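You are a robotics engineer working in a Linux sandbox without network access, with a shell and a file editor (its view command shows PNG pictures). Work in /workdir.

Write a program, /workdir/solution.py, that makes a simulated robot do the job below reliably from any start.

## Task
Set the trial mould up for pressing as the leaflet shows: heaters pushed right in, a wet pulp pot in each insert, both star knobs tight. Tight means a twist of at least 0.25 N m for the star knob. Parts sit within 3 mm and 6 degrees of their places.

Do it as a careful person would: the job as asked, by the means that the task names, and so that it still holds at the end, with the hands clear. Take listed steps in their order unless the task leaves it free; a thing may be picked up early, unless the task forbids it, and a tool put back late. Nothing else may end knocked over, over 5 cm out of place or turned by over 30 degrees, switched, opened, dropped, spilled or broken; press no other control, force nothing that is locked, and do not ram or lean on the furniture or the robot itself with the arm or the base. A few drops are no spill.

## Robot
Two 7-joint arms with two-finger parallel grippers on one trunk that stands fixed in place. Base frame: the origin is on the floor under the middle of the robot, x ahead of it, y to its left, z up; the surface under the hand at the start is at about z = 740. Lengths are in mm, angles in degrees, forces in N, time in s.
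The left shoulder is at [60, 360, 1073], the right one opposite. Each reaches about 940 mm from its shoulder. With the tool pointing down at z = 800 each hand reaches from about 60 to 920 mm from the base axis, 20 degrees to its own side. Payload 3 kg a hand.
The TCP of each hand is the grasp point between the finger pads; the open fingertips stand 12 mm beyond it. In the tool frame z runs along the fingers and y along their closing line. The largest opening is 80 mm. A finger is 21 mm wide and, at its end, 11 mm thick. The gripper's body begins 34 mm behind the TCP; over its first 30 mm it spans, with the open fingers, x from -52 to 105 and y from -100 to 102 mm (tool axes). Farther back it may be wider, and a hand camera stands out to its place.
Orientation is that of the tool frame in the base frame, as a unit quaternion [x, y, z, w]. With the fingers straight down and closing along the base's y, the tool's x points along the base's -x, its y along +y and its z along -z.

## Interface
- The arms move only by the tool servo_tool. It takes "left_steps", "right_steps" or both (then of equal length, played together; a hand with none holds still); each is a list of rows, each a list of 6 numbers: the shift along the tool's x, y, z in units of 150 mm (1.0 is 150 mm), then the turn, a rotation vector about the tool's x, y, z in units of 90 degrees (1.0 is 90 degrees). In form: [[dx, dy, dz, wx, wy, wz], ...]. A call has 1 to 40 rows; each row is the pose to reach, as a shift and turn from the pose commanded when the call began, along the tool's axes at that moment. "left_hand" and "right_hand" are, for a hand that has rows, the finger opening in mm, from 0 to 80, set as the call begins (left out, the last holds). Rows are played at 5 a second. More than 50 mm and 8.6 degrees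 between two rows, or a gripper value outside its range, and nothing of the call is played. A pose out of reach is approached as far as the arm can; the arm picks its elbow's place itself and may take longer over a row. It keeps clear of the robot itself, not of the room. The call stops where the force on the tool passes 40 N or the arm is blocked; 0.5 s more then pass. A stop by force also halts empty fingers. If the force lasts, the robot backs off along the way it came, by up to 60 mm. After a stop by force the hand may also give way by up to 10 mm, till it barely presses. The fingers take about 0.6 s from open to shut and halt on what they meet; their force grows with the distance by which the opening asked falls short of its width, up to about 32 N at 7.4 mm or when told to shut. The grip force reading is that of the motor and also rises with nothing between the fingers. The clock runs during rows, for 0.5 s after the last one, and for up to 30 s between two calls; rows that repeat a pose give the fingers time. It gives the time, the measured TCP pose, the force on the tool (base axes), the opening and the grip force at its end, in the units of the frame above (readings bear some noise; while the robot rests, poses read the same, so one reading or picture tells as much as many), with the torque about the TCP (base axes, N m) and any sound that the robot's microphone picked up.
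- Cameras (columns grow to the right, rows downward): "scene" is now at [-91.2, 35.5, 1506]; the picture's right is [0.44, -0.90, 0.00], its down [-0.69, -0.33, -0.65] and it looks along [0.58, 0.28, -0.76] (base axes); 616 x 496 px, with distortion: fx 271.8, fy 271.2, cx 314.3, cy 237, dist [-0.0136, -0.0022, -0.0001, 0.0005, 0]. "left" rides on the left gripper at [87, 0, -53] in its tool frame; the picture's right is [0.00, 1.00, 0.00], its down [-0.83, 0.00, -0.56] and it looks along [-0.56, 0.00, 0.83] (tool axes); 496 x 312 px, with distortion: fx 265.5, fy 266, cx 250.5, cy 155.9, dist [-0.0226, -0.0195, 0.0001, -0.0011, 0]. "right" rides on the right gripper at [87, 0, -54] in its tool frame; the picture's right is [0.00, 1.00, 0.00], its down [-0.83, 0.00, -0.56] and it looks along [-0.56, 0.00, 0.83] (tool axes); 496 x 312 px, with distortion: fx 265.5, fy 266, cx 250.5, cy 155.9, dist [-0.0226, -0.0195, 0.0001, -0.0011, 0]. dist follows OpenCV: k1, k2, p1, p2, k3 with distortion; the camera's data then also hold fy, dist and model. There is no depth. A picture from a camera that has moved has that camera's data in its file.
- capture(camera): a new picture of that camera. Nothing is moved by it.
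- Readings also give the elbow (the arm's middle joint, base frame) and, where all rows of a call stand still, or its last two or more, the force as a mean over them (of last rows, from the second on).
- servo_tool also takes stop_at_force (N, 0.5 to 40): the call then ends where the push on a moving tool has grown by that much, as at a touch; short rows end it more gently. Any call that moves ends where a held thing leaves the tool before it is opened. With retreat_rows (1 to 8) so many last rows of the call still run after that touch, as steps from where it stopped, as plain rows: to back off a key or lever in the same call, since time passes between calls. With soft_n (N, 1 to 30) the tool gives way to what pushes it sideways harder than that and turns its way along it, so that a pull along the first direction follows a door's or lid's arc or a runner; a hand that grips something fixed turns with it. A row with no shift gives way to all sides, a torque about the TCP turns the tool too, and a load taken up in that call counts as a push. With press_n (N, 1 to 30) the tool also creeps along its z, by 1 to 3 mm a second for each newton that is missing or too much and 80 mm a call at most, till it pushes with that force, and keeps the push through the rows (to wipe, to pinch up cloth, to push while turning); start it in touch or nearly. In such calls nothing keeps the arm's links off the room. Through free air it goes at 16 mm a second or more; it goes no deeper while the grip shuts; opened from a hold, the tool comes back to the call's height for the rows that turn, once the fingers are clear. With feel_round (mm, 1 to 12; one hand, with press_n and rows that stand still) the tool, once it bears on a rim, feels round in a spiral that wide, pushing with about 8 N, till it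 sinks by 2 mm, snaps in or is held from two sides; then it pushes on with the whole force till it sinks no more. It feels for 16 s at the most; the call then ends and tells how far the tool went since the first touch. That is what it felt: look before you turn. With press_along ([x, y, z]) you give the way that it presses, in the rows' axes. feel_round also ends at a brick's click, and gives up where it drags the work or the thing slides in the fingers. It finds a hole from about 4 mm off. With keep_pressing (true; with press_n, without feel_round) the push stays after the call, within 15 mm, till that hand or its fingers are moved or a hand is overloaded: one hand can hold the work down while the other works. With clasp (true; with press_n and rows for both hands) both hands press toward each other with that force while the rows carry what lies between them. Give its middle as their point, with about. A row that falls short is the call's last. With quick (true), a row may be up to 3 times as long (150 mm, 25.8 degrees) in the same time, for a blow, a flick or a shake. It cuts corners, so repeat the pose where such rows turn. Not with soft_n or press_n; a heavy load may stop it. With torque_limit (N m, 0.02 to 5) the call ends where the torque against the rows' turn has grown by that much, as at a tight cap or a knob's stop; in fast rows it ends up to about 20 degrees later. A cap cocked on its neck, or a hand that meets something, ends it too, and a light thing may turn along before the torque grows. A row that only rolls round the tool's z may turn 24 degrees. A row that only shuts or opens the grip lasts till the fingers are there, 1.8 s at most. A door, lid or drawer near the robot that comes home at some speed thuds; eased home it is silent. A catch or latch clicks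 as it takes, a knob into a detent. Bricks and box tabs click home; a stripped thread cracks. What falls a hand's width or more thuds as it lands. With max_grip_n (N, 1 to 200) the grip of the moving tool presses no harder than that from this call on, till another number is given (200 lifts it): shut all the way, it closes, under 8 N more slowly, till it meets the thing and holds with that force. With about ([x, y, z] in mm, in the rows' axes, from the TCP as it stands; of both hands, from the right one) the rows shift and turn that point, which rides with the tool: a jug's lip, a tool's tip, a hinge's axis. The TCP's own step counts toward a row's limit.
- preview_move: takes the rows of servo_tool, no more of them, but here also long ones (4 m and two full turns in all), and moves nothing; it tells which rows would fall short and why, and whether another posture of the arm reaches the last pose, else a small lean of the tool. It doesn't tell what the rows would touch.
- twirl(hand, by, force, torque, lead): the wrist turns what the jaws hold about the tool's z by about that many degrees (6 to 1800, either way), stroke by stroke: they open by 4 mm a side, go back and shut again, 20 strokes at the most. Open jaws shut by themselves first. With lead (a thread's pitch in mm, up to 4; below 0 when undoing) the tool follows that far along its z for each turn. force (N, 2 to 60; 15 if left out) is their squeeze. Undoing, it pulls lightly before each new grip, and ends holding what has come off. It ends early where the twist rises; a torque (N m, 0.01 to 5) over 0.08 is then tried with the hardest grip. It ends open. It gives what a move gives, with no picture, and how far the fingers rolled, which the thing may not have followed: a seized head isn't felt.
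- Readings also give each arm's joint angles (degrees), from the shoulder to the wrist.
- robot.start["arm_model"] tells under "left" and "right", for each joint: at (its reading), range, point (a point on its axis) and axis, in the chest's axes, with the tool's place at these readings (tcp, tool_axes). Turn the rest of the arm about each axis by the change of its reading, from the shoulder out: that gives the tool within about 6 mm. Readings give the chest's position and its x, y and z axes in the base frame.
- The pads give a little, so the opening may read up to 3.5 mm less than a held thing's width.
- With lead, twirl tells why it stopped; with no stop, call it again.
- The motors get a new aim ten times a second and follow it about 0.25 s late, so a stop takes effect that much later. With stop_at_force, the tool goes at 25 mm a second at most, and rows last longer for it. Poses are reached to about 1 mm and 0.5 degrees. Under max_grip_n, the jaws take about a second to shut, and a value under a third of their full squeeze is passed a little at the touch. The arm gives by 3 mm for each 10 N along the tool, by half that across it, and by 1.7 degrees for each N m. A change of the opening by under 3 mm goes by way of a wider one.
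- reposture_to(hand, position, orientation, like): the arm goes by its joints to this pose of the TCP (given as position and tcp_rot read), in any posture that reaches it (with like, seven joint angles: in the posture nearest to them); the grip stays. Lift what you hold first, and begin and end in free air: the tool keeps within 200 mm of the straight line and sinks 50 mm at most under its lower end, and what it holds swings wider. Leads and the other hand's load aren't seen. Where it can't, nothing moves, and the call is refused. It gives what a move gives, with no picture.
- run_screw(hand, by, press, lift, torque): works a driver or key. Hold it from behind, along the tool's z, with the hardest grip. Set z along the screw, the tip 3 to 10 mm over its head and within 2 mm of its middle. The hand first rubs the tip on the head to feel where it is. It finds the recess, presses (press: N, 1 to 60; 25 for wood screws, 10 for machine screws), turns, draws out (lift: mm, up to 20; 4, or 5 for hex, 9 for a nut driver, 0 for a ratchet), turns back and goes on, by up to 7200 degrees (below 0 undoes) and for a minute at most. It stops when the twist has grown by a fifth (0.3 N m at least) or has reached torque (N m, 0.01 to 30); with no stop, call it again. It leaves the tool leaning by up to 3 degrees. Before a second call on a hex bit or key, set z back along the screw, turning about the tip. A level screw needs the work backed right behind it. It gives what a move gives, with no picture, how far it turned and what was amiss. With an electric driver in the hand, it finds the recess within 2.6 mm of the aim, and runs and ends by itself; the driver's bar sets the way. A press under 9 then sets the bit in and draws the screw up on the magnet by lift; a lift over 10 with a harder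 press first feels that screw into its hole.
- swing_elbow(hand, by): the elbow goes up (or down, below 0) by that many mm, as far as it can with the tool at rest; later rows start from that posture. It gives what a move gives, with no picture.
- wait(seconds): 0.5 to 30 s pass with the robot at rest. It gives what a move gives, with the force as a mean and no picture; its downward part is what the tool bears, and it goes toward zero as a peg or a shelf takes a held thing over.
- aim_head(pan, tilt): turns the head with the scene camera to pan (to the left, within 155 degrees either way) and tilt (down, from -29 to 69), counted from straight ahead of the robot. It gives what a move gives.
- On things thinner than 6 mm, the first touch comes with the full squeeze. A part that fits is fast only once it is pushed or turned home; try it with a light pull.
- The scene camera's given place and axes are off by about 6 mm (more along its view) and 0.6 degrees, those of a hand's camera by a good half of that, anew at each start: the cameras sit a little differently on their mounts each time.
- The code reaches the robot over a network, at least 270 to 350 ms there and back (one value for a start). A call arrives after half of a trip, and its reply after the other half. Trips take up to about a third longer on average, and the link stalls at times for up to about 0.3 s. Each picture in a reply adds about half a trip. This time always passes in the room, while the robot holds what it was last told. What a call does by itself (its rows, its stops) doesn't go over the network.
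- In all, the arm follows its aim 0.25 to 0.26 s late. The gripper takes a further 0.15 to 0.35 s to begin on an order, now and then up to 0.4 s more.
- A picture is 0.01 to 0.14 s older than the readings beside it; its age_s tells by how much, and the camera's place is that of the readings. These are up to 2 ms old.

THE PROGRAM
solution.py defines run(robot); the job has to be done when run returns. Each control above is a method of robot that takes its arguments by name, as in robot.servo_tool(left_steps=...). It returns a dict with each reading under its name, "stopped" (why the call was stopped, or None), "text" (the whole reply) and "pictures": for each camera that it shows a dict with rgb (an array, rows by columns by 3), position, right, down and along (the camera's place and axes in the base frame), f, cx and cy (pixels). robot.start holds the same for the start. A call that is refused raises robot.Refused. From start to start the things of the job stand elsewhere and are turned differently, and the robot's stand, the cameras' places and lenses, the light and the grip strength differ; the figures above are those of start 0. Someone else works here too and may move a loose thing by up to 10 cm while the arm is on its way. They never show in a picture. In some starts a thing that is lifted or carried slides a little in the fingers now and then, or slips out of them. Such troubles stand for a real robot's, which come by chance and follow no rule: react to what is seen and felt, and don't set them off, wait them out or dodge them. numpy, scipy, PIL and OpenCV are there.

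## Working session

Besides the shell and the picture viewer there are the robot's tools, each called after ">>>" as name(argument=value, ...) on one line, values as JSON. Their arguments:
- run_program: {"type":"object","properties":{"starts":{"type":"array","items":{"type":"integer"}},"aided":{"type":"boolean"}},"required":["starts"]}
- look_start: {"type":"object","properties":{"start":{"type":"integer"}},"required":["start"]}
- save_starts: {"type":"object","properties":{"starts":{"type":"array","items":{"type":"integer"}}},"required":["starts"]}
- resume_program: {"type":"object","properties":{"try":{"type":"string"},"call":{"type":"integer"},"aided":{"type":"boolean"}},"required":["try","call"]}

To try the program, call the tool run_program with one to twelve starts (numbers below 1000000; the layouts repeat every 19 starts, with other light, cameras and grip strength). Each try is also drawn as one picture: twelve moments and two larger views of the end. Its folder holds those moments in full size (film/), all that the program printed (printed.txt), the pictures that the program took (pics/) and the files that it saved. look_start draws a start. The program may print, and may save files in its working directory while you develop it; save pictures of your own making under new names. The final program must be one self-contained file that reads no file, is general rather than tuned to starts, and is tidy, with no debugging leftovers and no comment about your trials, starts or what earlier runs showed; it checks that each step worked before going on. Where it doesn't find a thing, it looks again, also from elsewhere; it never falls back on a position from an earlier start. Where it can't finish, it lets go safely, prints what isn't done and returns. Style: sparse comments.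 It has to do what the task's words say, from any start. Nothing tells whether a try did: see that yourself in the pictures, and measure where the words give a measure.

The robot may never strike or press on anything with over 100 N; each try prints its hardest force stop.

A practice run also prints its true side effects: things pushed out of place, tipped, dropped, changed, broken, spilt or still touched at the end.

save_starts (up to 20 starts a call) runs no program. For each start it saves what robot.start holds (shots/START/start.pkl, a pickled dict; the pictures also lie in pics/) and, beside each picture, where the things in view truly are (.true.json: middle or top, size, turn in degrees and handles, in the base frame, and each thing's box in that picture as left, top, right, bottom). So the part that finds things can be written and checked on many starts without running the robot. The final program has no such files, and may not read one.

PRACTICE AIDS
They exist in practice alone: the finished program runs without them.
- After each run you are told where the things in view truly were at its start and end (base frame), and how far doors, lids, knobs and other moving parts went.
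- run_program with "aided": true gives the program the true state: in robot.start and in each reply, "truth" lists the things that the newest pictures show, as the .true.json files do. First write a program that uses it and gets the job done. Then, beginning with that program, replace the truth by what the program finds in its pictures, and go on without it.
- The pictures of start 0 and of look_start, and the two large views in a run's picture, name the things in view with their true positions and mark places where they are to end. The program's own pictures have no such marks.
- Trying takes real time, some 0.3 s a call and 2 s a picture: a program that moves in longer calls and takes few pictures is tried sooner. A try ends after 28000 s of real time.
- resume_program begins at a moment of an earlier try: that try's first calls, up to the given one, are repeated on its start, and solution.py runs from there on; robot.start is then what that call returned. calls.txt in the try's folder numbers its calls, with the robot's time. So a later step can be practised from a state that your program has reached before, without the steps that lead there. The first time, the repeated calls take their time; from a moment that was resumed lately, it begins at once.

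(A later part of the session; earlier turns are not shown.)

```bash
cd /workdir && cat src/b_view.py src/c_calib.py
```

```text
# ---------------------------------------------------------------- pictures

def edge_field(tone, blur):
    """Edge strength (0 to 1) and doubled gradient angle, as complex numbers."""
    down, across = np.gradient(cv2.GaussianBlur(tone, (0, 0), blur), axis=(0, 1))
    field = ((down + 1j * across) ** 2).sum(-1)
    return (field / (np.abs(field) + 0.03 ** 2)).astype(np.complex64)


class View:
    """A hand camera's picture, placed by the tool's pose and the camera's mount."""

    def __init__(self, picture, tcp, axes, opening, mount):
        self.rgb = cv2.GaussianBlur(picture["rgb"].astype(np.float32), (0, 0), 0.5)
        self.height, self.width = self.rgb.shape[:2]
        self.focal = vec(picture["f"], picture.get("fy", picture["f"]))
        self.middle = vec(picture["cx"], picture["cy"])
        self.dist = picture.get("dist", [0.0] * 5)
        self.tcp, self.tool, self.opening = tcp, axes, opening
        self.place(mount)

    def place(self, mount):
        self.eye = self.tcp + self.tool @ mount[0]
        self.axes = self.tool @ mount[1]
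        self.clear = np.ones((self.height, self.width), np.uint8)
        for side in (-1, 1):
            for inner, outer, back, front in ((0, 16, -14, 13), (4, 29, -36, -8)):
                box = corners((-11.5, side * (self.opening / 2 + inner - 1), back),
                              (11.5, side * (self.opening / 2 + outer), front))
                self.paint(self.clear, self.tcp + box @ self.tool.T)

    def set_tint(self, tint):
        """Lightness, and redness and blueness against green, all relative to the table."""
        red, green, blue = np.moveaxis(np.log(self.rgb + 6) - tint.astype(np.float32), -1, 0)
        self.tone = np.dstack([green, red - green, blue - green])
        self.fields = [np.dstack([f.real, f.imag]) for f in (edge_field(self.tone, blur) for blur in (0.7, 1.4))]

    def support(self, points, tangents):
        """How well the picture's edges run along a model's (1 at best), and the share in sight."""
        pixels = self.project(points)
        du, dv = (self.project(points + 0.2 * tangents) - pixels).T
        doubled = 2 * np.arctan2(du, dv)
        field = self.fields[norm(points[0] - self.eye) < 190]
        agreement = -(self.sample(field, pixels) * np.c_[np.cos(doubled), np.sin(doubled)]).sum(1)
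        facing = tangents.any(1)
        seen = self.sees(points) & facing
        return agreement[seen].sum() / max(seen.sum(), 1), seen.sum() / max(facing.sum(), 1)

    def paint(self, mask, solid):
        """Clears the mask where the hull of some points is, as far as it lies before the camera."""
        depth = (solid - self.eye)[:, None] @ self.axes[:, 2:] - 10
        ahead = depth.ravel() > 0
        before, behind = solid[ahead, None], solid[~ahead]
        cuts = before + (behind - before) * depth[ahead] / (depth[ahead] - depth[~ahead, 0])
        if ahead.any():
            pixels = self.project(np.vstack([solid[ahead], *cuts]))
            cv2.fillConvexPoly(mask, cv2.convexHull(pixels.astype(np.int32)), 0)

    def project(self, points):
        q = (points - self.eye) @ self.axes
        depth = np.maximum(q[..., 2], 1.0)
        x, y = q[..., 0] / depth, q[..., 1] / depth
        k1, k2, p1, p2, k3 = self.dist
        damping = 1.6 / np.maximum(x * x + y * y, 1.6)  # The lens model holds only within the picture.
        r2 = (x * x + y * y) * damping
        gain = 1 + r2 * (k1 + r2 * (k2 + r2 * k3)) + 2 * damping * (p2 * x + p1 * y)
        return np.stack([x * gain + p2 * r2, y * gain + p1 * r2], -1) * self.focal + self.middle

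    def ray(self, pixel):
        matrix = np.array([[self.focal[0], 0, self.middle[0]], [0, self.focal[1], self.middle[1]], [0, 0, 1]])
        x, y = cv2.undistortPoints(vec(*pixel).reshape(1, 1, 2), matrix, vec(*self.dist)).ravel()
        return self.axes @ vec(x, y, 1)

    def on_level(self, pixel, z):
        ray = self.ray(pixel)
        return self.eye + ray * (z - self.eye[2]) / min(ray[2], -1e-3)

    def sample(self, image, pixels, smooth=cv2.INTER_LINEAR):
        flat = pixels.ndim == 2
        grid = np.clip(pixels[None] if flat else pixels, -9, 2000).astype(np.float32)
        out = cv2.remap(image, grid[..., 0], grid[..., 1], smooth, borderMode=cv2.BORDER_REPLICATE)
        return out[0] if flat else out

    def sees(self, points, mask=None):
        pixels = self.project(points)
        inside = (pixels > 2).all(-1) & (pixels < (self.width - 3, self.height - 3)).all(-1)
        return inside & (self.sample(self.clear if mask is None else mask, pixels, cv2.INTER_NEAREST) > 0)

    def colour(self, points):
        return self.sample(self.rgb, self.project(points))

    def edges(self, points, tangents, reach):
        """The picture's edges within `reach` pixels of model edges: places, normals, validity."""
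        pixels = self.project(points)
        along = self.project(points + 0.2 * tangents) - pixels
        along /= np.linalg.norm(along, axis=1, keepdims=True) + 1e-9
        normal = np.c_[-along[:, 1], along[:, 0]]
        offsets = np.arange(-reach - 1, reach + 1.01, 0.25)
        line = pixels[:, None] + offsets[:, None] * normal[:, None]
        profile = sum(self.sample(self.rgb, line + k * along[:, None], cv2.INTER_CUBIC) for k in (-0.7, 0, 0.7)) / 3
        slope = np.linalg.norm(profile[:, 4:] - profile[:, :-4], axis=2)
        offsets = offsets[2:-2]
        peaks = (slope[:, 1:-1] >= slope[:, :-2]) & (slope[:, 1:-1] > slope[:, 2:])
        score = slope[:, 1:-1] * peaks * np.exp(-0.5 * (offsets[1:-1] / reach) ** 2)
        rows, best = np.arange(len(points)), score.argmax(1) + 1
        before, peak, after = slope[rows, best - 1], slope[rows, best], slope[rows, best + 1]
        shift = offsets[best] + 0.125 * (before - after) / np.minimum(before - 2 * peak + after, -1e-6)
        return pixels + shift[:, None] * normal, normal, score.max(1) > 5


def fit_edges(views, model, guess, spread, reaches=(4, 2, 1.5), masks=None):
    """Moves a model's edges onto the pictures' edges.

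    model(view, parameters) gives points and tangents (zero where hidden); spread is the guess's uncertainty.
    Returns the parameters, the share of the visible edges that fit, and their number."""
    guess = vec(*guess)
    best, share, count = guess, 0.0, 0
    for reach in reaches:
        matches, visible = [], 0
        for i, view in enumerate(views):
            points, tangents = model(view, best)
            found, normal, valid = view.edges(points, tangents, reach)
            seen = view.sees(points, masks and masks[i]) & tangents.any(1)
            visible += seen.sum()
            matches.append((view, valid & seen, found[valid & seen], normal[valid & seen]))
        if sum(len(m[2]) for m in matches) < 6:
            return best, 0.0, 0

        def misfit(p):
            return np.concatenate([((view.project(model(view, p)[0][used]) - found) * normal).sum(1)
                                   for view, used, found, normal in matches])

        def cost(p):
            error, scale = misfit(p), 0.3 * reach
            robust = np.sign(error) * scale * np.sqrt(np.log1p((error / scale) ** 2))
            return np.r_[robust, (p - guess) / spread]

        best = guess + least_squares(lambda d: cost(guess + d), best - guess, max_nfev=15).x
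        count = int((np.abs(misfit(best)) < 1.0).sum())
        share = count / visible
    return best, share, count


def table_tint(views):
    points = Grid(vec(560, 250, TABLE), (180, 420), 8).points
    tones = np.log(np.vstack([view.colour(points)[view.sees(points)] for view in views]) + 6)
    return np.median(tones - tones[:, 1:2], axis=0) + np.median(tones[:, 1])


COLOURS = {
    "table": lambda light, red, blue: (abs(red + blue) < 0.10) & (abs(red - blue) < 0.08),
    "brass": lambda light, red, blue: (red - blue > 0.33) & (blue < -0.14) | (light > 0.55) & (blue < -0.06) & (red > -0.05),
    "pulp": lambda light, red, blue: (abs(red - 0.17) < 0.07) & (abs(blue) < 0.045) & (light > -0.4),
    "beige": lambda light, red, blue: (abs(red - 0.17) < 0.08) & (abs(red - blue - 0.23) < 0.08),
    "blue": lambda light, red, blue: (blue > 0.2) & (blue - red > 0.3),
    "green": lambda light, red, blue: (red < -0.17) & (blue < -0.12),
    "red": lambda light, red, blue: (red > 0.33) & (blue > -0.1),
    "pale": lambda light, red, blue: (abs(red - 0.13) < 0.09) & (abs(blue - 0.08) < 0.1) & (red + blue > 0.11) & (light > -0.35),
    "steel": lambda light, red, blue: (abs(red - 0.11) < 0.09) & (blue > 0.03) & (blue < 0.2) & (red - blue < 0.07),
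    "black": lambda light, red, blue: (light < -0.2) & (red + blue > 0.07) & (abs(red - blue) < 0.25),
}


def coloured(tone, colour):
    return COLOURS[colour](*np.moveaxis(tone, -1, 0))


class Grid:
    """Level raster, with x along its rows and y along its columns."""

    def __init__(self, centre, half, step):
        self.step = step
        x, y = (c + np.arange(-h, h + 1e-6, step) for c, h in zip(centre, np.broadcast_to(half, 2)))
        self.points = np.stack(np.broadcast_arrays(x[:, None], y[None], centre[2]), -1).astype(float)

    def total(self, field, offsets, weights=None):
        """At each cell, the weighted sum of a field over a pattern of offsets."""
        cells = np.rint(offsets[:, :2] / self.step).astype(int)
        rim = np.abs(cells).max()
        padded = np.pad(field, rim)
        rows, columns = field.shape
        out = np.zeros_like(field)
        for k, (i, j) in enumerate(cells + rim):
            part = padded[i:i + rows, j:j + columns]
            out += part if weights is None else part * weights[k]
        return out

    def peaks(self, score, least, apart):
        size = 2 * int(apart / self.step) + 1
        cells = np.argwhere((score >= least) & (score == ndimage.maximum_filter(score, size)))
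        return sorted(map(tuple, cells), key=lambda cell: -score[cell])


class Level:
    """A picture laid out on a level plane, where patterns of edges and colours are sought."""

    def __init__(self, view, grid):
        self.grid = grid
        self.seen = view.sees(grid.points).astype(np.float32)
        self.tone = view.sample(view.tone, view.project(grid.points))
        self.edge = self.seen * edge_field(self.tone, 0.9)

    def blank(self, view, solid):
        """Leaves out what a known solid covers."""
        mask = np.ones_like(view.clear)
        view.paint(mask, solid)
        outside = view.sees(self.grid.points, mask)
        self.seen *= outside
        self.edge *= outside

    def edge_score(self, points, tangents):
        """How well edges run along the pattern (1 at best), and the share of it in sight."""
        weights = (-(tangents[:, 0] - 1j * tangents[:, 1]) ** 2).astype(np.complex64)
        seen = self.grid.total(self.seen, points)
        return self.grid.total(self.edge, points, weights).real / np.maximum(seen, 1), seen / len(points)

    def colour_score(self, points, colour):
        hits = self.grid.total(coloured(self.tone, colour) * self.seen, points)
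        return hits / np.maximum(self.grid.total(self.seen, points), 1)


NOMINAL_MOUNT = (vec(86.6, 0, -53.5), turn(-34.3 * EY) @ np.c_[EY, -EX, EZ])
PAD_FACE, PAD_TIP, PAD_BACK, PAD_OUTER, FINGER_OUTER = 9.0, 10.5, -4.7, 9.4, 14.4


def finger_edges(opening, extra):
    edges = []
    for side in (-1, 1):
        def point(out, z):
            return PAD_FACE, side * (opening / 2 + extra + out), z
        edges += [segment(point(PAD_OUTER, PAD_BACK + 3), point(PAD_OUTER, PAD_TIP - 2), 8),
                  segment(point(FINGER_OUTER, PAD_BACK + 3), point(FINGER_OUTER, PAD_TIP - 2), 5),
                  segment(point(2.5, PAD_TIP), point(PAD_OUTER - 1, PAD_TIP), 7),
                  segment(point(6.5, PAD_BACK), point(PAD_OUTER - 1, PAD_BACK), 3)]
    return join(edges)


def rough_camera_shift(views):
    """Slides a pattern of dark pads and light fingers over the pictures."""
    y, z = np.meshgrid(np.arange(-80, 80.1, 0.5), np.arange(-22, 32.1, 0.5))
    plane = np.stack([np.full_like(y, PAD_FACE), y, z], -1)
    sums = [cv2.integral(np.log(view.colour(view.tcp + plane @ view.tool.T).mean(-1) + 10)) for view in views]
    dy, dz = np.meshgrid(np.arange(-11, 11.1, 0.5), np.arange(-13, 13.1, 0.5))

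    def contrast(table, opening, stretch):
        def mean(y0, y1, z0, z1):
            a, b = (np.rint((v + dy + 80) * 2).astype(int) for v in np.sort((opening / 2 + vec(y0, y1)) * stretch))
            c, d = (np.rint((v + dz + 22) * 2).astype(int) for v in (z0, z1))
            return (table[d, b] - table[d, a] - table[c, b] + table[c, a]) / ((b - a) * (d - c))
        low, high = PAD_BACK, PAD_TIP
        return (2 * (mean(10, 14, low + 1, high - 1) - mean(6, 9.5, low + 1, high - 1))
                + mean(7, 9.5, low - 3, low - 0.5) - mean(7, 9.5, low + 0.5, low + 3)
                + np.maximum(mean(2, 9, high + 0.5, high + 3) - mean(2, 9, high - 3, high - 0.5), 0))

    scales = np.arange(0.88, 1.121, 0.01)
    scores = np.array([sum(contrast(table, view.opening, side * scale) for view, table in zip(views, sums)
                           for side in (-1, 1)) for scale in scales])
    k, row, column = np.unravel_index(scores.argmax(), scores.shape)
    pad = vec(PAD_FACE, 0, (PAD_TIP + PAD_BACK) / 2)
    return (pad - NOMINAL_MOUNT[0]) - (pad + vec(0, dy[row, column], dz[row, column]) - NOMINAL_MOUNT[0]) / scales[k]


def calibrate(views):
    """The camera's true mount, from the fingers in pictures placed with the nominal one."""
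    place, axes = NOMINAL_MOUNT

    def model(view, p):
        points, tangents = finger_edges(view.opening, p[6])
        back = turn(p[3:6])
        return view.tcp + (place + (points - place - p[:3]) @ back) @ view.tool.T, tangents @ back @ view.tool.T

    p, share, _ = fit_edges(views, model, np.r_[rough_camera_shift(views), 0, 0, 0, 0],
                            vec(3, 3, 3, 0.3, 0.3, 0.3, 0.1), (3, 2, 1.5), [np.ones_like(v.clear) for v in views])
    DBG.log("calib", p, share)  #DBG
    return (place + p[:3], turn(p[3:6]) @ axes) if share > 0.6 else None
```

```bash
cd /workdir && cat src/d_find.py
```

```text
# ---------------------------------------------------------------- parts

@dataclass(frozen=True)
class Kind:
    name: str
    count: int
    radius: float         # half of what the fingers hold
    height: float
    grip: float           # TCP above the part's place
    opening: float
    flanks: tuple = ()    # straight runs of a turned part: from (along, radius) to (along, radius)
    arcs: tuple = ()      # (along, radius) of the edges round it
    rims: tuple = ()      # radii of the round edges on its top
    colours: tuple = ()   # (radius, colour) on its top
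    body: tuple = ()      # (along, colour) of the middle of its coloured side


HEATER = Kind("heater", 3, 9, 9, 3.5, 36, ((-13, 8.87, 12.7, 8.87), (13, 6, 82, 6)),
              ((-8.14, 9.22), (-4.35, 9.22), (12.7, 8.87), (82.1, 5.5)))
SENSOR = Kind("sensor", 1, 7.5, 38, 28, 36, ((0, 3, 11, 3), (15, 7.4, 38, 7.4)), ((0, 2.8), (15, 7), (38, 6.8)),
              (6.8,), ((3.5, "green"),), (26.5, "green"))
INSERT = Kind("insert", 3, 26, 40, 30, 72, ((0, 26, 40, 26),), ((0, 25.6), (40, 25.6)),
              (20, 25.6), ((23, "brass"), (16, "brass")), (20, "brass"))
POT = Kind("pot", 3, 24, 32, 31, 66, ((0, 13.6, 29, 19.9), (29, 23.6, 32, 23.6)), ((0, 13.3), (32, 23.6)),
           (18.2, 23.6), ((21.2, "pulp"),), (20, "beige"))
SLEEVE = Kind("sleeve", 2, 12.5, 36, 30, 45, ((0, 12.2, 36, 12.2),), ((0, 12), (36, 12)),
              (8.1, 12), ((10, "blue"),), (18, "blue"))
PLATE = Kind("punch plate", 1, 24, 0, -6.5, 62)
KNOB = Kind("star knob", 2, 19, 17, 14, 56, ((0, 19, 17, 19),), (), (4.4, 8.6), ((6.5, "brass"), (13, "black")))
ROUND = SENSOR, INSERT, POT, SLEEVE, KNOB

CRADLE_AXIS = 764.0
HEATER_RESTS = (CRADLE_AXIS, 0.0), (TABLE + 9, 2.0)  # height and pitch, in the cradle and on the table
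PUNCHES, PUNCH_DEPTH, PUNCH_TIP = (-64, 0, 64), 39.0, 10.5


@dataclass(eq=False)
class Part:
    """`place` is a round part's foot, a heater's head, or the middle of the plate's top face."""
    kind: Kind
    place: np.ndarray
    yaw: float = 0.0
    pitch: float = 0.0
    roll: float = 0.0
    score: float = 1.0

    @property
    def axes(self):
        return Rotation.from_euler("ZYX", (self.yaw, self.pitch, self.roll), degrees=True).as_matrix()

    @property
    def axis(self):
        return self.axes[:, 2 if self.kind in ROUND else 0]

    @property
    def middle(self):
        return self.place + self.axis * (self.kind.height / 2 if self.kind in ROUND else 0)

    @property
    def tipped(self):
        return self.axes[2, 2] < 0.85

    @property
    def upside_down(self):
        return self.axes[2, 2] < -0.7

    def end_for_end(self):
        return replace(self, place=self.place + self.kind.height * self.axis, yaw=self.yaw + 180, pitch=180 - self.pitch)

    def rings(self, margin=0.0, spacing=100.0):
        u, v = (self.axes[:, :2] if self.kind in ROUND else self.axes[:, 1:]).T
        stations = [station for a, ra, b, rb in self.kind.flanks
                    for station in np.linspace((a - margin, ra), (b + margin, rb), int((b - a) / spacing) + 2)]
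        return np.vstack([circle(self.place + along * self.axis, r + margin, 8 + 4 * int(r / 6), u, v)[0]
                          for along, r in stations])

    def solid(self, margin=0.0):
        """Points whose hull holds the part."""
        if self.kind is not PLATE:
            return self.rings(margin)
        x, y = 126 + margin, 24 + margin
        tips = corners((-77, -PUNCH_TIP, -PUNCH_DEPTH), (77, PUNCH_TIP, -PUNCH_DEPTH))
        return self.place + np.vstack([corners((-x, -y, -10 - margin), (x, y, margin)), tips]) @ self.axes.T

    def top(self):
        """Points all over the part's upper side."""
        if self.kind is HEATER or self.kind in ROUND and self.tipped:
            return self.rings(spacing=8)
        if self.kind is PLATE:
            face = Grid(np.zeros(3), (126, 24), 6).points.reshape(-1, 3)
            tips = [circle(vec(x, 0, -PUNCH_DEPTH), PUNCH_TIP, 8)[0] for x in PUNCHES]
            points = np.vstack([face, face - 10 * EZ, *tips])
        else:
            points = np.vstack([circle(self.kind.height * EZ, r, int(1.5 * r) + 4)[0]
                                for r in np.arange(self.kind.radius, 0, -7)])
        return self.place + points @ self.axes.T

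    def on_table(self):
        return replace(self, place=self.place + (TABLE - self.solid()[:, 2].min()) * EZ)


def distinct(parts, apart):
    kept = []
    for part in sorted(parts, key=lambda p: -p.score):
        if all(norm((part.middle - other.middle)[:2]) > apart for other in kept):
            kept.append(part)
    return kept


def field_of_view(view, z, step, reach=330):
    """A raster over what a picture shows of a level, out to `reach` from under the camera."""
    coarse = Grid(at_height(view.eye, z), reach, 10).points
    shown = coarse[view.sees(coarse) & (np.linalg.norm((coarse - view.eye)[..., :2], axis=-1) < reach)]
    low, high = (shown.min(0), shown.max(0)) if len(shown) else (coarse[0, 0], coarse[0, 0])
    return Grid((low + high) / 2, (high - low)[:2] / 2 + 20, step)


def rim_edges(kind, foot):
    return join([circle(foot + kind.height * EZ, r, 16 + int(r)) for r in kind.rims])


def hollow(view, insert):
    """Whether a picture shows the cavity in an insert's top, and not its closed foot."""
    top = insert.place + INSERT.height * insert.axis
    rings = (circle(top, r, 24, *insert.axes[:, :2].T)[0] for r in (23, 17))
    rim, wall = (view.sample(view.tone, view.project(ring))[:, 0] for ring in rings)
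    return np.median(abs(rim - wall)) > 0.13


def find_round(view, kind, foot=TABLE, around=None, span=20, least=0.68):
    """Upright parts of a kind with their foot at a given height."""
    top, step = foot + kind.height, 1.0 if kind.radius < 20 else 1.5
    grid = field_of_view(view, top, step) if around is None else Grid(at_height(around, top), span + 30, step)
    level = Level(view, grid)
    colour = np.mean([level.colour_score(circle(0, r, 16)[0], c) for r, c in kind.colours], axis=0)
    if colour.max() < 0.6:
        return []
    edge, seen = level.edge_score(*rim_edges(kind, np.zeros(3)))
    score = edge * np.minimum(colour / 0.8, 1) * (colour > 0.6) * (seen > 0.6) * np.sqrt(seen)
    parts = [Part(kind, at_height(grid.points[cell], foot), score=float(score[cell]))
             for cell in grid.peaks(score, least, 8)]
    parts = [part for part in parts if kind is not INSERT or hollow(view, part)]
    return [p for p in distinct(parts, max(1.6 * kind.radius, 24)) if around is None or norm((p.place - around)[:2]) < span]


def refine_round(views, part):
    place, share, _ = fit_edges(views, lambda view, p: rim_edges(part.kind, at_height(p, part.place[2])),
                                part.place[:2], 3.0, (3, 1.5))
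    return Part(part.kind, at_height(place, part.place[2]), score=share)


def facing_frame(view, point, axis):
    """Across an axis as the camera sees it, and from the axis toward the camera."""
    side = np.cross(axis, view.eye - point)
    side /= norm(side)
    return side, np.cross(side, axis)


def outline(view, part, length=np.inf):
    """The edges of a turned part that lies on its side, up to a length along it."""
    kind, axis = part.kind, part.axis
    side, front = facing_frame(view, part.place, axis)
    distance, along = (view.eye - part.place) @ np.c_[front, axis]
    edges = []
    for (a, ra, b, rb), sign in product(kind.flanks, (-1, 1)):
        ahead = (ra + (rb - ra) * (along - a) / (b - a)) / distance
        if b < length:
            out = sign * np.sqrt(max(1 - ahead ** 2, 0)) * side + np.clip(ahead, -1, 1) * front
            points, tangents = segment(part.place + (a + 1) * axis + ra * out, part.place + (b - 1) * axis + rb * out,
                                       min(14, int((b - a) / 2.5) + 1))
            edges.append((points, tangents * (abs(ahead) < 0.9)))
    angles = np.radians(np.linspace(-60, 60, 9))[:, None]
    edges += [(part.place + station * axis + r * (np.cos(angles) * front + np.sin(angles) * side),
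               np.cos(angles) * side - np.sin(angles) * front) for station, r in kind.arcs if station < length]
    points, tangents = join(edges)
    ends = (part.place + kind.height * axis, axis, kind.rims), (part.place, -axis, kind.arcs[0][1:])
    for end, out, radii in ends if kind.rims else ():
        height, depth = (view.eye - end) @ out, (end - points) @ out
        if height > 0:
            crossing = points + (view.eye - points) * (depth / (depth + height))[:, None]
            tangents[(depth > 0.1) & (np.linalg.norm(crossing - end, axis=1) < radii[-1])] = 0
        ring, around = join([circle(end, r, 16, side, front) for r in radii])
        points, tangents = join([(points, tangents), (ring, around * (height > 0.3 * distance))])
    return points, tangents


def refine_lying(view, part, spread, length=np.inf, reaches=(3, 2, 1.5)):
    """Fits place, yaw and pitch, within the given uncertainties."""
    p, share, _ = fit_edges([view], lambda _, q: outline(view, Part(part.kind, q[:3], *q[3:]), length),
                            (*part.place, part.yaw, part.pitch), vec(*spread), reaches)
    return Part(part.kind, p[:3], *p[3:], score=share)


def blobs(view, mask, z, least, most):
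    """The middle pixels of patches whose area, if they are at the height z, is within bounds."""
    _, _, stats, centres = cv2.connectedComponentsWithStats(mask * view.clear)
    for area, pixel in zip(stats[1:, cv2.CC_STAT_AREA], centres[1:]):
        distance = norm(view.on_level(pixel, z) - view.eye)
        if distance < 480 and least < area * (distance / view.focal[0]) ** 2 < most:
            yield pixel


def rate_heater(view, heater, length=np.inf):
    score, seen = view.support(*outline(view, heater, length))
    front = facing_frame(view, heater.place, heater.axis)[1]
    tone = view.sample(view.tone, view.project(heater.place + 9 * front + vec(-6.3, 0, 4, 8)[:, None] * heater.axis))
    white = coloured(tone[1:], "pale") & (tone[1:, 0] > tone[0, 0] + 0.15)
    return float(score * seen * white.mean())


def find_heaters(view):
    """Heaters, by their red bands. Only from close by do their height and pitch show."""
    def guess(z, yaw, pitch=0.0):
        front = facing_frame(view, view.on_level(band, z + 6), heading(yaw))[1]
        heater = Part(HEATER, view.on_level(band, z + 7 * front[2]) - 7 * front + 6.3 * heading(yaw), yaw, pitch)
        return replace(heater, score=rate_heater(view, heater))

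    found, redness = [], view.tone[..., 1]
    bands = coloured(view.tone, "red") & (redness > 0.6 * ndimage.maximum_filter(redness, 13))
    for band in blobs(view, bands, CRADLE_AXIS + 6, 12, 170):
        rough = max((guess(CRADLE_AXIS, yaw) for yaw in range(-180, 180, 6)), key=lambda heater: heater.score)
        if rough.score < 0.2:
            continue
        close = norm(rough.place - view.eye) < 185
        attitudes = product((749, 757, 765, 773), (-10, 0, 10)) if close else [(CRADLE_AXIS, 0)]
        guesses = [max((guess(z, rough.yaw + yaw, pitch) for yaw in range(-9, 10, 3)), key=lambda heater: heater.score)
                   for z, pitch in attitudes]
        fits = [refine_lying(view, heater, (5, 5, 6, 4, 6) if close else (3, 3, 0.1, 3, 0.1))
                for heater in sorted(guesses, key=lambda heater: -heater.score)[:3]]
        best = max(fits, key=lambda heater: heater.score)
        for z, pitch in HEATER_RESTS if close else ():
            if abs(best.place[2] - z) < 4.5 and abs(best.pitch - pitch) < 4:
                place = view.on_level(view.project(best.place), z)
                best = refine_lying(view, Part(HEATER, place, best.yaw, pitch), (3, 3, 0.1, 3, 0.1))
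        found.append(replace(best, score=rate_heater(view, best)))
    return distinct([heater for heater in found if heater.score > 0.35], 15)


def rate_lying(view, part):
    return replace(part, score=float(np.prod(view.support(*outline(view, part)))))


def follow_outline(view, part, twist=3):
    """A round part as a picture shows it from the side, near where it is thought to be."""
    nearby = (rate_lying(view, replace(part, place=place)) for place in Grid(part.place, 6, 2).points.reshape(-1, 3))
    part = refine_lying(view, max(nearby, key=lambda other: other.score), (4, 4, 0.1, twist, 0.1), reaches=(4, 2.5, 1.5))
    slant = (view.eye - part.middle) @ part.axis / norm(view.eye - part.middle)
    if part.kind is INSERT and abs(slant) > 0.38:
        facing = part if slant > 0 else part.end_for_end()
        part = facing if hollow(view, facing) else facing.end_for_end()
    return rate_lying(view, part)


def find_lying(view, kind):
    """Round parts that have fallen over on the table."""
    def guess(yaw, pitch=71.0 if kind is POT else 90.0):
        part = Part(kind, np.zeros(3), yaw, pitch).on_table()
        body = part.place + along * part.axis
        return rate_lying(view, replace(part, place=part.place + view.on_level(pixel, body[2]) - body))

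    along, colour = kind.body
    found, area = [], 4 * kind.radius * (kind.height - along)
    mask = cv2.morphologyEx(coloured(view.tone, colour).astype(np.uint8), cv2.MORPH_CLOSE, np.ones((3, 3)))
    for pixel in blobs(view, mask, TABLE + kind.radius, 0.5 * area, 2.4 * area):
        guesses = [max(map(guess, range(yaw, yaw + 45, 5)), key=lambda part: part.score) for yaw in range(0, 360, 45)]
        guesses = sorted(guesses, key=lambda part: -part.score)[:4] + [guess(0, 180)] * (kind is INSERT)
        fits = [follow_outline(view, part, 8) for part in guesses]
        DBG.log("lying", kind.name, [(round(f.yaw), round(f.score, 2)) for f in fits])  #DBG
        found.append(max(fits, key=lambda part: part.score))
    return [part for part in found if part.score > 0.5]


def plate_face():
    border = [segment((-122, y, 0), (122, y, 0), 24) for y in (-23.8, 23.8)]
    border += [segment((x, -21, 0), (x, 21, 0), 8) for x in (-125.7, 125.7)]
    marks = [circle(vec(x, 0, 0), r, 12) for x, r in ((-110, 8.3), (-64, 4.5), (0, 4.5), (64, 4.5), (110, 8.3))]
    return join(border), join(marks)


def plate_edges(view, p):
    axes = Part(PLATE, p[:3], *p[3:]).axes
    eye = (view.eye - p[:3]) @ axes
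    facing = eye / norm(eye)
    border, (marks, tangents) = plate_face()
    edges = [(border[0], border[1] * ((eye[2] > 0) | ((border[0] * eye)[:, 1:2] > 23.7 ** 2))),
             (marks, tangents * (facing[2] > 0.3))]
    for side in (-1, 1):
        lower, tangents = segment((-122, 23.8 * side, -10), (122, 23.8 * side, -10), 16)
        edges.append((lower, tangents * (facing[1] * side > 0.35)))
        for x in PUNCHES:
            out = side * heading(bearing(eye - x * EX) + 90)
            flank, tangents = segment(vec(x, 0, -20) + 15.3 * out, vec(x, 0, -34) + 12 * out, 6)
            rise = (-10 - flank[:, 2:]) / np.maximum(eye[2] - flank[:, 2:], 1e-3)
            past_slab = abs(flank[:, 1:2] + rise * (eye[1] - flank[:, 1:2])) > 25
            edges.append((flank, tangents * past_slab * (abs(eye[1]) > 1.8 * abs(eye[2]))))
    points, tangents = join(edges)
    return p[:3] + points @ axes.T, tangents @ axes.T


def match_pattern(level, pattern, inside, colour, yaws):
    """The best place and yaw on a level for a pattern of edges around a coloured area."""
    best = 0.0, None, None
    area = (coloured(level.tone, colour) * level.seen).sum() * level.grid.step ** 2
    for yaw in yaws if area > 1500 else ():
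        back = turn(yaw * EZ).T
        edge, seen = level.edge_score(pattern[0] @ back, pattern[1] @ back)
        score = edge * np.sqrt(seen) * (seen > 0.55) * level.colour_score(inside @ back, colour)
        cell = np.unravel_index(score.argmax(), score.shape)
        if score[cell] > best[0]:
            best = float(score[cell]), level.grid.points[cell], float(yaw)
    return best


def refine_plate(views, part):
    spread = vec(4, 4, 1, 3, 0.5, 2) if part.tipped else vec(4, 4, 4, 3, 2, 2)
    p, share, count = fit_edges(views, plate_edges, (*part.place, part.yaw, part.pitch, part.roll), spread, (4, 2.5, 1.5))
    return Part(PLATE, p[:3], *p[3:], score=share * min(1, count / 60))


def find_plate(views, keep_out):
    """The punch plate, lying on its punches or tipped onto a long edge; None if it isn't seen."""
    face = np.array([(x, y, 0) for x in range(-100, 101, 40) for y in (-15, 15)], float)
    rim = join([segment((-122, y, 0), (122, y, 0), 24) for y in (-4.6, 4.6)]
               + [segment((x, -3, 0), (x, 3, 0), 3) for x in (-126, 126)])
    for tipped in (False, True):
        pattern, inside = (rim, face[::2] * EX) if tipped else (join(plate_face()), face)
        guesses = []
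        for view in views:
            level = Level(view, field_of_view(view, 786.0 if tipped else 782.0, 2.5))
            for solid in keep_out:
                level.blank(view, solid)
            score, place, yaw = match_pattern(level, pattern, inside, "steel", np.arange(-90, 90, 2.5))
            if score > 0.25 and tipped:
                guesses += [Part(PLATE, place - 14 * heading(a + 90) - 20 * EZ, a, 0, 65, score) for a in (yaw, yaw + 180)]
            elif score > 0.25:
                guesses.append(Part(PLATE, place, yaw, score=score))
        plates = [refine_plate(views, guess) for guess in sorted(guesses, key=lambda g: -g.score)[:6]]
        DBG.log("plates", [(p.place.round(), round(p.score, 2), np.round([p.yaw, p.pitch, p.roll])) for p in plates])  #DBG
        best = max(plates, key=lambda plate: plate.score, default=None)
        if best and best.score > 0.6:
            return best
    return None


def misplacement(view, part):
    """How far from its place a picture shows a part; infinite if it isn't seen near there."""
    if part.kind is HEATER:
        drawn = [replace(part, place=part.place - out * part.axis) for out in np.arange(-2.0, 72.0)]
        best = max(drawn, key=lambda heater: rate_heater(view, heater, 13))
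        best = refine_lying(view, best, (2, 2, 0.1, 0.1, 0.1), 13)
        places = [best.place] if rate_heater(view, best, 13) > 0.4 else []
    elif part.kind is PLATE:
        plate = refine_plate([view], part)
        places = [plate.place] if plate.score > 0.6 and norm(rotvec(plate.axes @ part.axes.T)) < 4 else []
    else:
        places = [refine_round([view], found).place
                  for found in find_round(view, part.kind, part.place[2], part.place, least=0.38)]
    DBG.log("misplaced", part.kind.name, [place - part.place for place in places])  #DBG
    return min((norm(place - part.place) for place in places), default=np.inf)


# ---------------------------------------------------------------- the mould's base

BASE_TOP = 792.0
POCKETS, POSTS = (-64.0, 0.0, 64.0), (-110.0, 110.0)
# In the leaflet's order.
SEATS = {HEATER: [(-63.0, y, 764.0) for y in POCKETS], SENSOR: [(-38.0, -32.0, 781.0)],
         INSERT: [(0.0, y, 780.0) for y in POCKETS], POT: [(0.0, y, 794.0) for y in POCKETS],
         SLEEVE: [(0.0, y, BASE_TOP) for y in POSTS], PLATE: [(0.0, 0.0, 838.0)], KNOB: [(0.0, y, 838.0) for y in POSTS]}


def base_face(pockets):
    edges = [segment((x, -125, -0.7), (x, 125, -0.7), 24) for x in (-49.8, 49.8)]
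    edges += [segment((-46, y, -0.7), (46, y, -0.7), 12) for y in (-129.6, 129.6)]
    edges += [circle(vec(x, y, 0), 4.7, 16) for x in (-37, 37) for y in (-116, 116)]
    return join(edges + [circle(vec(0, y, 0), 27.1, 24) for y in pockets])


class Base:
    """The mould's base: x runs along the heater bores, y along the row of pockets."""

    def __init__(self, centre, yaw):
        self.centre, self.yaw = at_height(centre, 0), yaw
        self.fitted, self.seats = [], dict(SEATS)

    def next_seat(self, kind):
        return next(seat for seat in self.seats[kind] if (kind, seat) not in self.fitted)

    def put_off_lanes_near(self, points):
        self.seats[HEATER] = sorted(SEATS[HEATER], key=lambda seat: -sum(norm(self.point(*seat) - p) for p in points))

    def point(self, x, y, z):
        return self.centre + turn(self.yaw * EZ) @ vec(x, y, z)

    def local(self, point):
        return (point - self.centre) @ turn(self.yaw * EZ)

    def parts(self):
        return [Part(kind, self.point(*seat), yaw=self.yaw + 90 * (kind is PLATE)) for kind, seat in self.fitted]

    def solids(self, margin=0.0):
        """What stands on the base."""
        posts = [drum(self.point(0, y, BASE_TOP), 8 + margin, 55 + margin) for y in POSTS]
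        return posts + [part.solid(margin) for part in self.parts() if part.kind is not HEATER]

    def block(self, margin=0.0):
        box = corners((-54 - margin, -132 - margin, TABLE), (54 + margin, 132 + margin, BASE_TOP + margin))
        return np.array([self.point(*corner) for corner in box])

    def top(self):
        face = Grid(vec(0, 0, BASE_TOP), (52, 130), 6.5).points.reshape(-1, 3) @ turn(self.yaw * EZ).T + self.centre
        posts = [circle(self.point(0, y, z), r, 8)[0] for y in POSTS for z, r in ((815, 8), (834, 8), (847, 4))]
        return np.vstack([face, *posts, *(part.top() for part in self.parts())])

    def refit(self, views, reaches=(4, 2, 1.5)):
        """Corrects the pose from pictures; False where they don't show the base here."""
        face = base_face([y for y in POCKETS if not any(kind is INSERT and seat[1] == y for kind, seat in self.fitted)])
        masks = [view.clear.copy() for view in views]
        for view, mask in zip(views, masks):
            for solid in self.solids(2.5):
                view.paint(mask, solid)

        def model(view, p):
            back = turn(p[2] * EZ).T
            return face[0] @ back + vec(p[0], p[1], BASE_TOP + p[3]), face[1] @ back

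        p, share, count = fit_edges(views, model, (*self.centre[:2], self.yaw, 0), vec(5, 5, 2, 0.5), reaches, masks)
        DBG.log("base fit", p, round(share, 2), count)  #DBG
        if share < (0.6 if len(views) == 1 else 0.5) or count < 35:
            return False
        shift, twist = vec(p[0], p[1], 0) - self.centre, p[2] - self.yaw
        weight = 1.0 if norm(shift) > 2.5 or abs(twist) > 1 else min(count / 280, 1.0)
        self.centre, self.yaw = self.centre + weight * shift, self.yaw + weight * twist
        return True


def find_base(views, pockets=POCKETS):
    """Candidates for the base's pose, the best first."""
    inside = np.array([(x, y, 0) for x in (-44, 44) for y in range(-100, 101, 25)], float)
    found = [match_pattern(Level(view, field_of_view(view, BASE_TOP, 2.5)), base_face(pockets), inside, "steel",
                           range(-45, 46, 3)) for view in views]
    return [(place, yaw) for score, place, yaw in sorted(found, key=lambda f: -f[0]) if score > 0.25]
```

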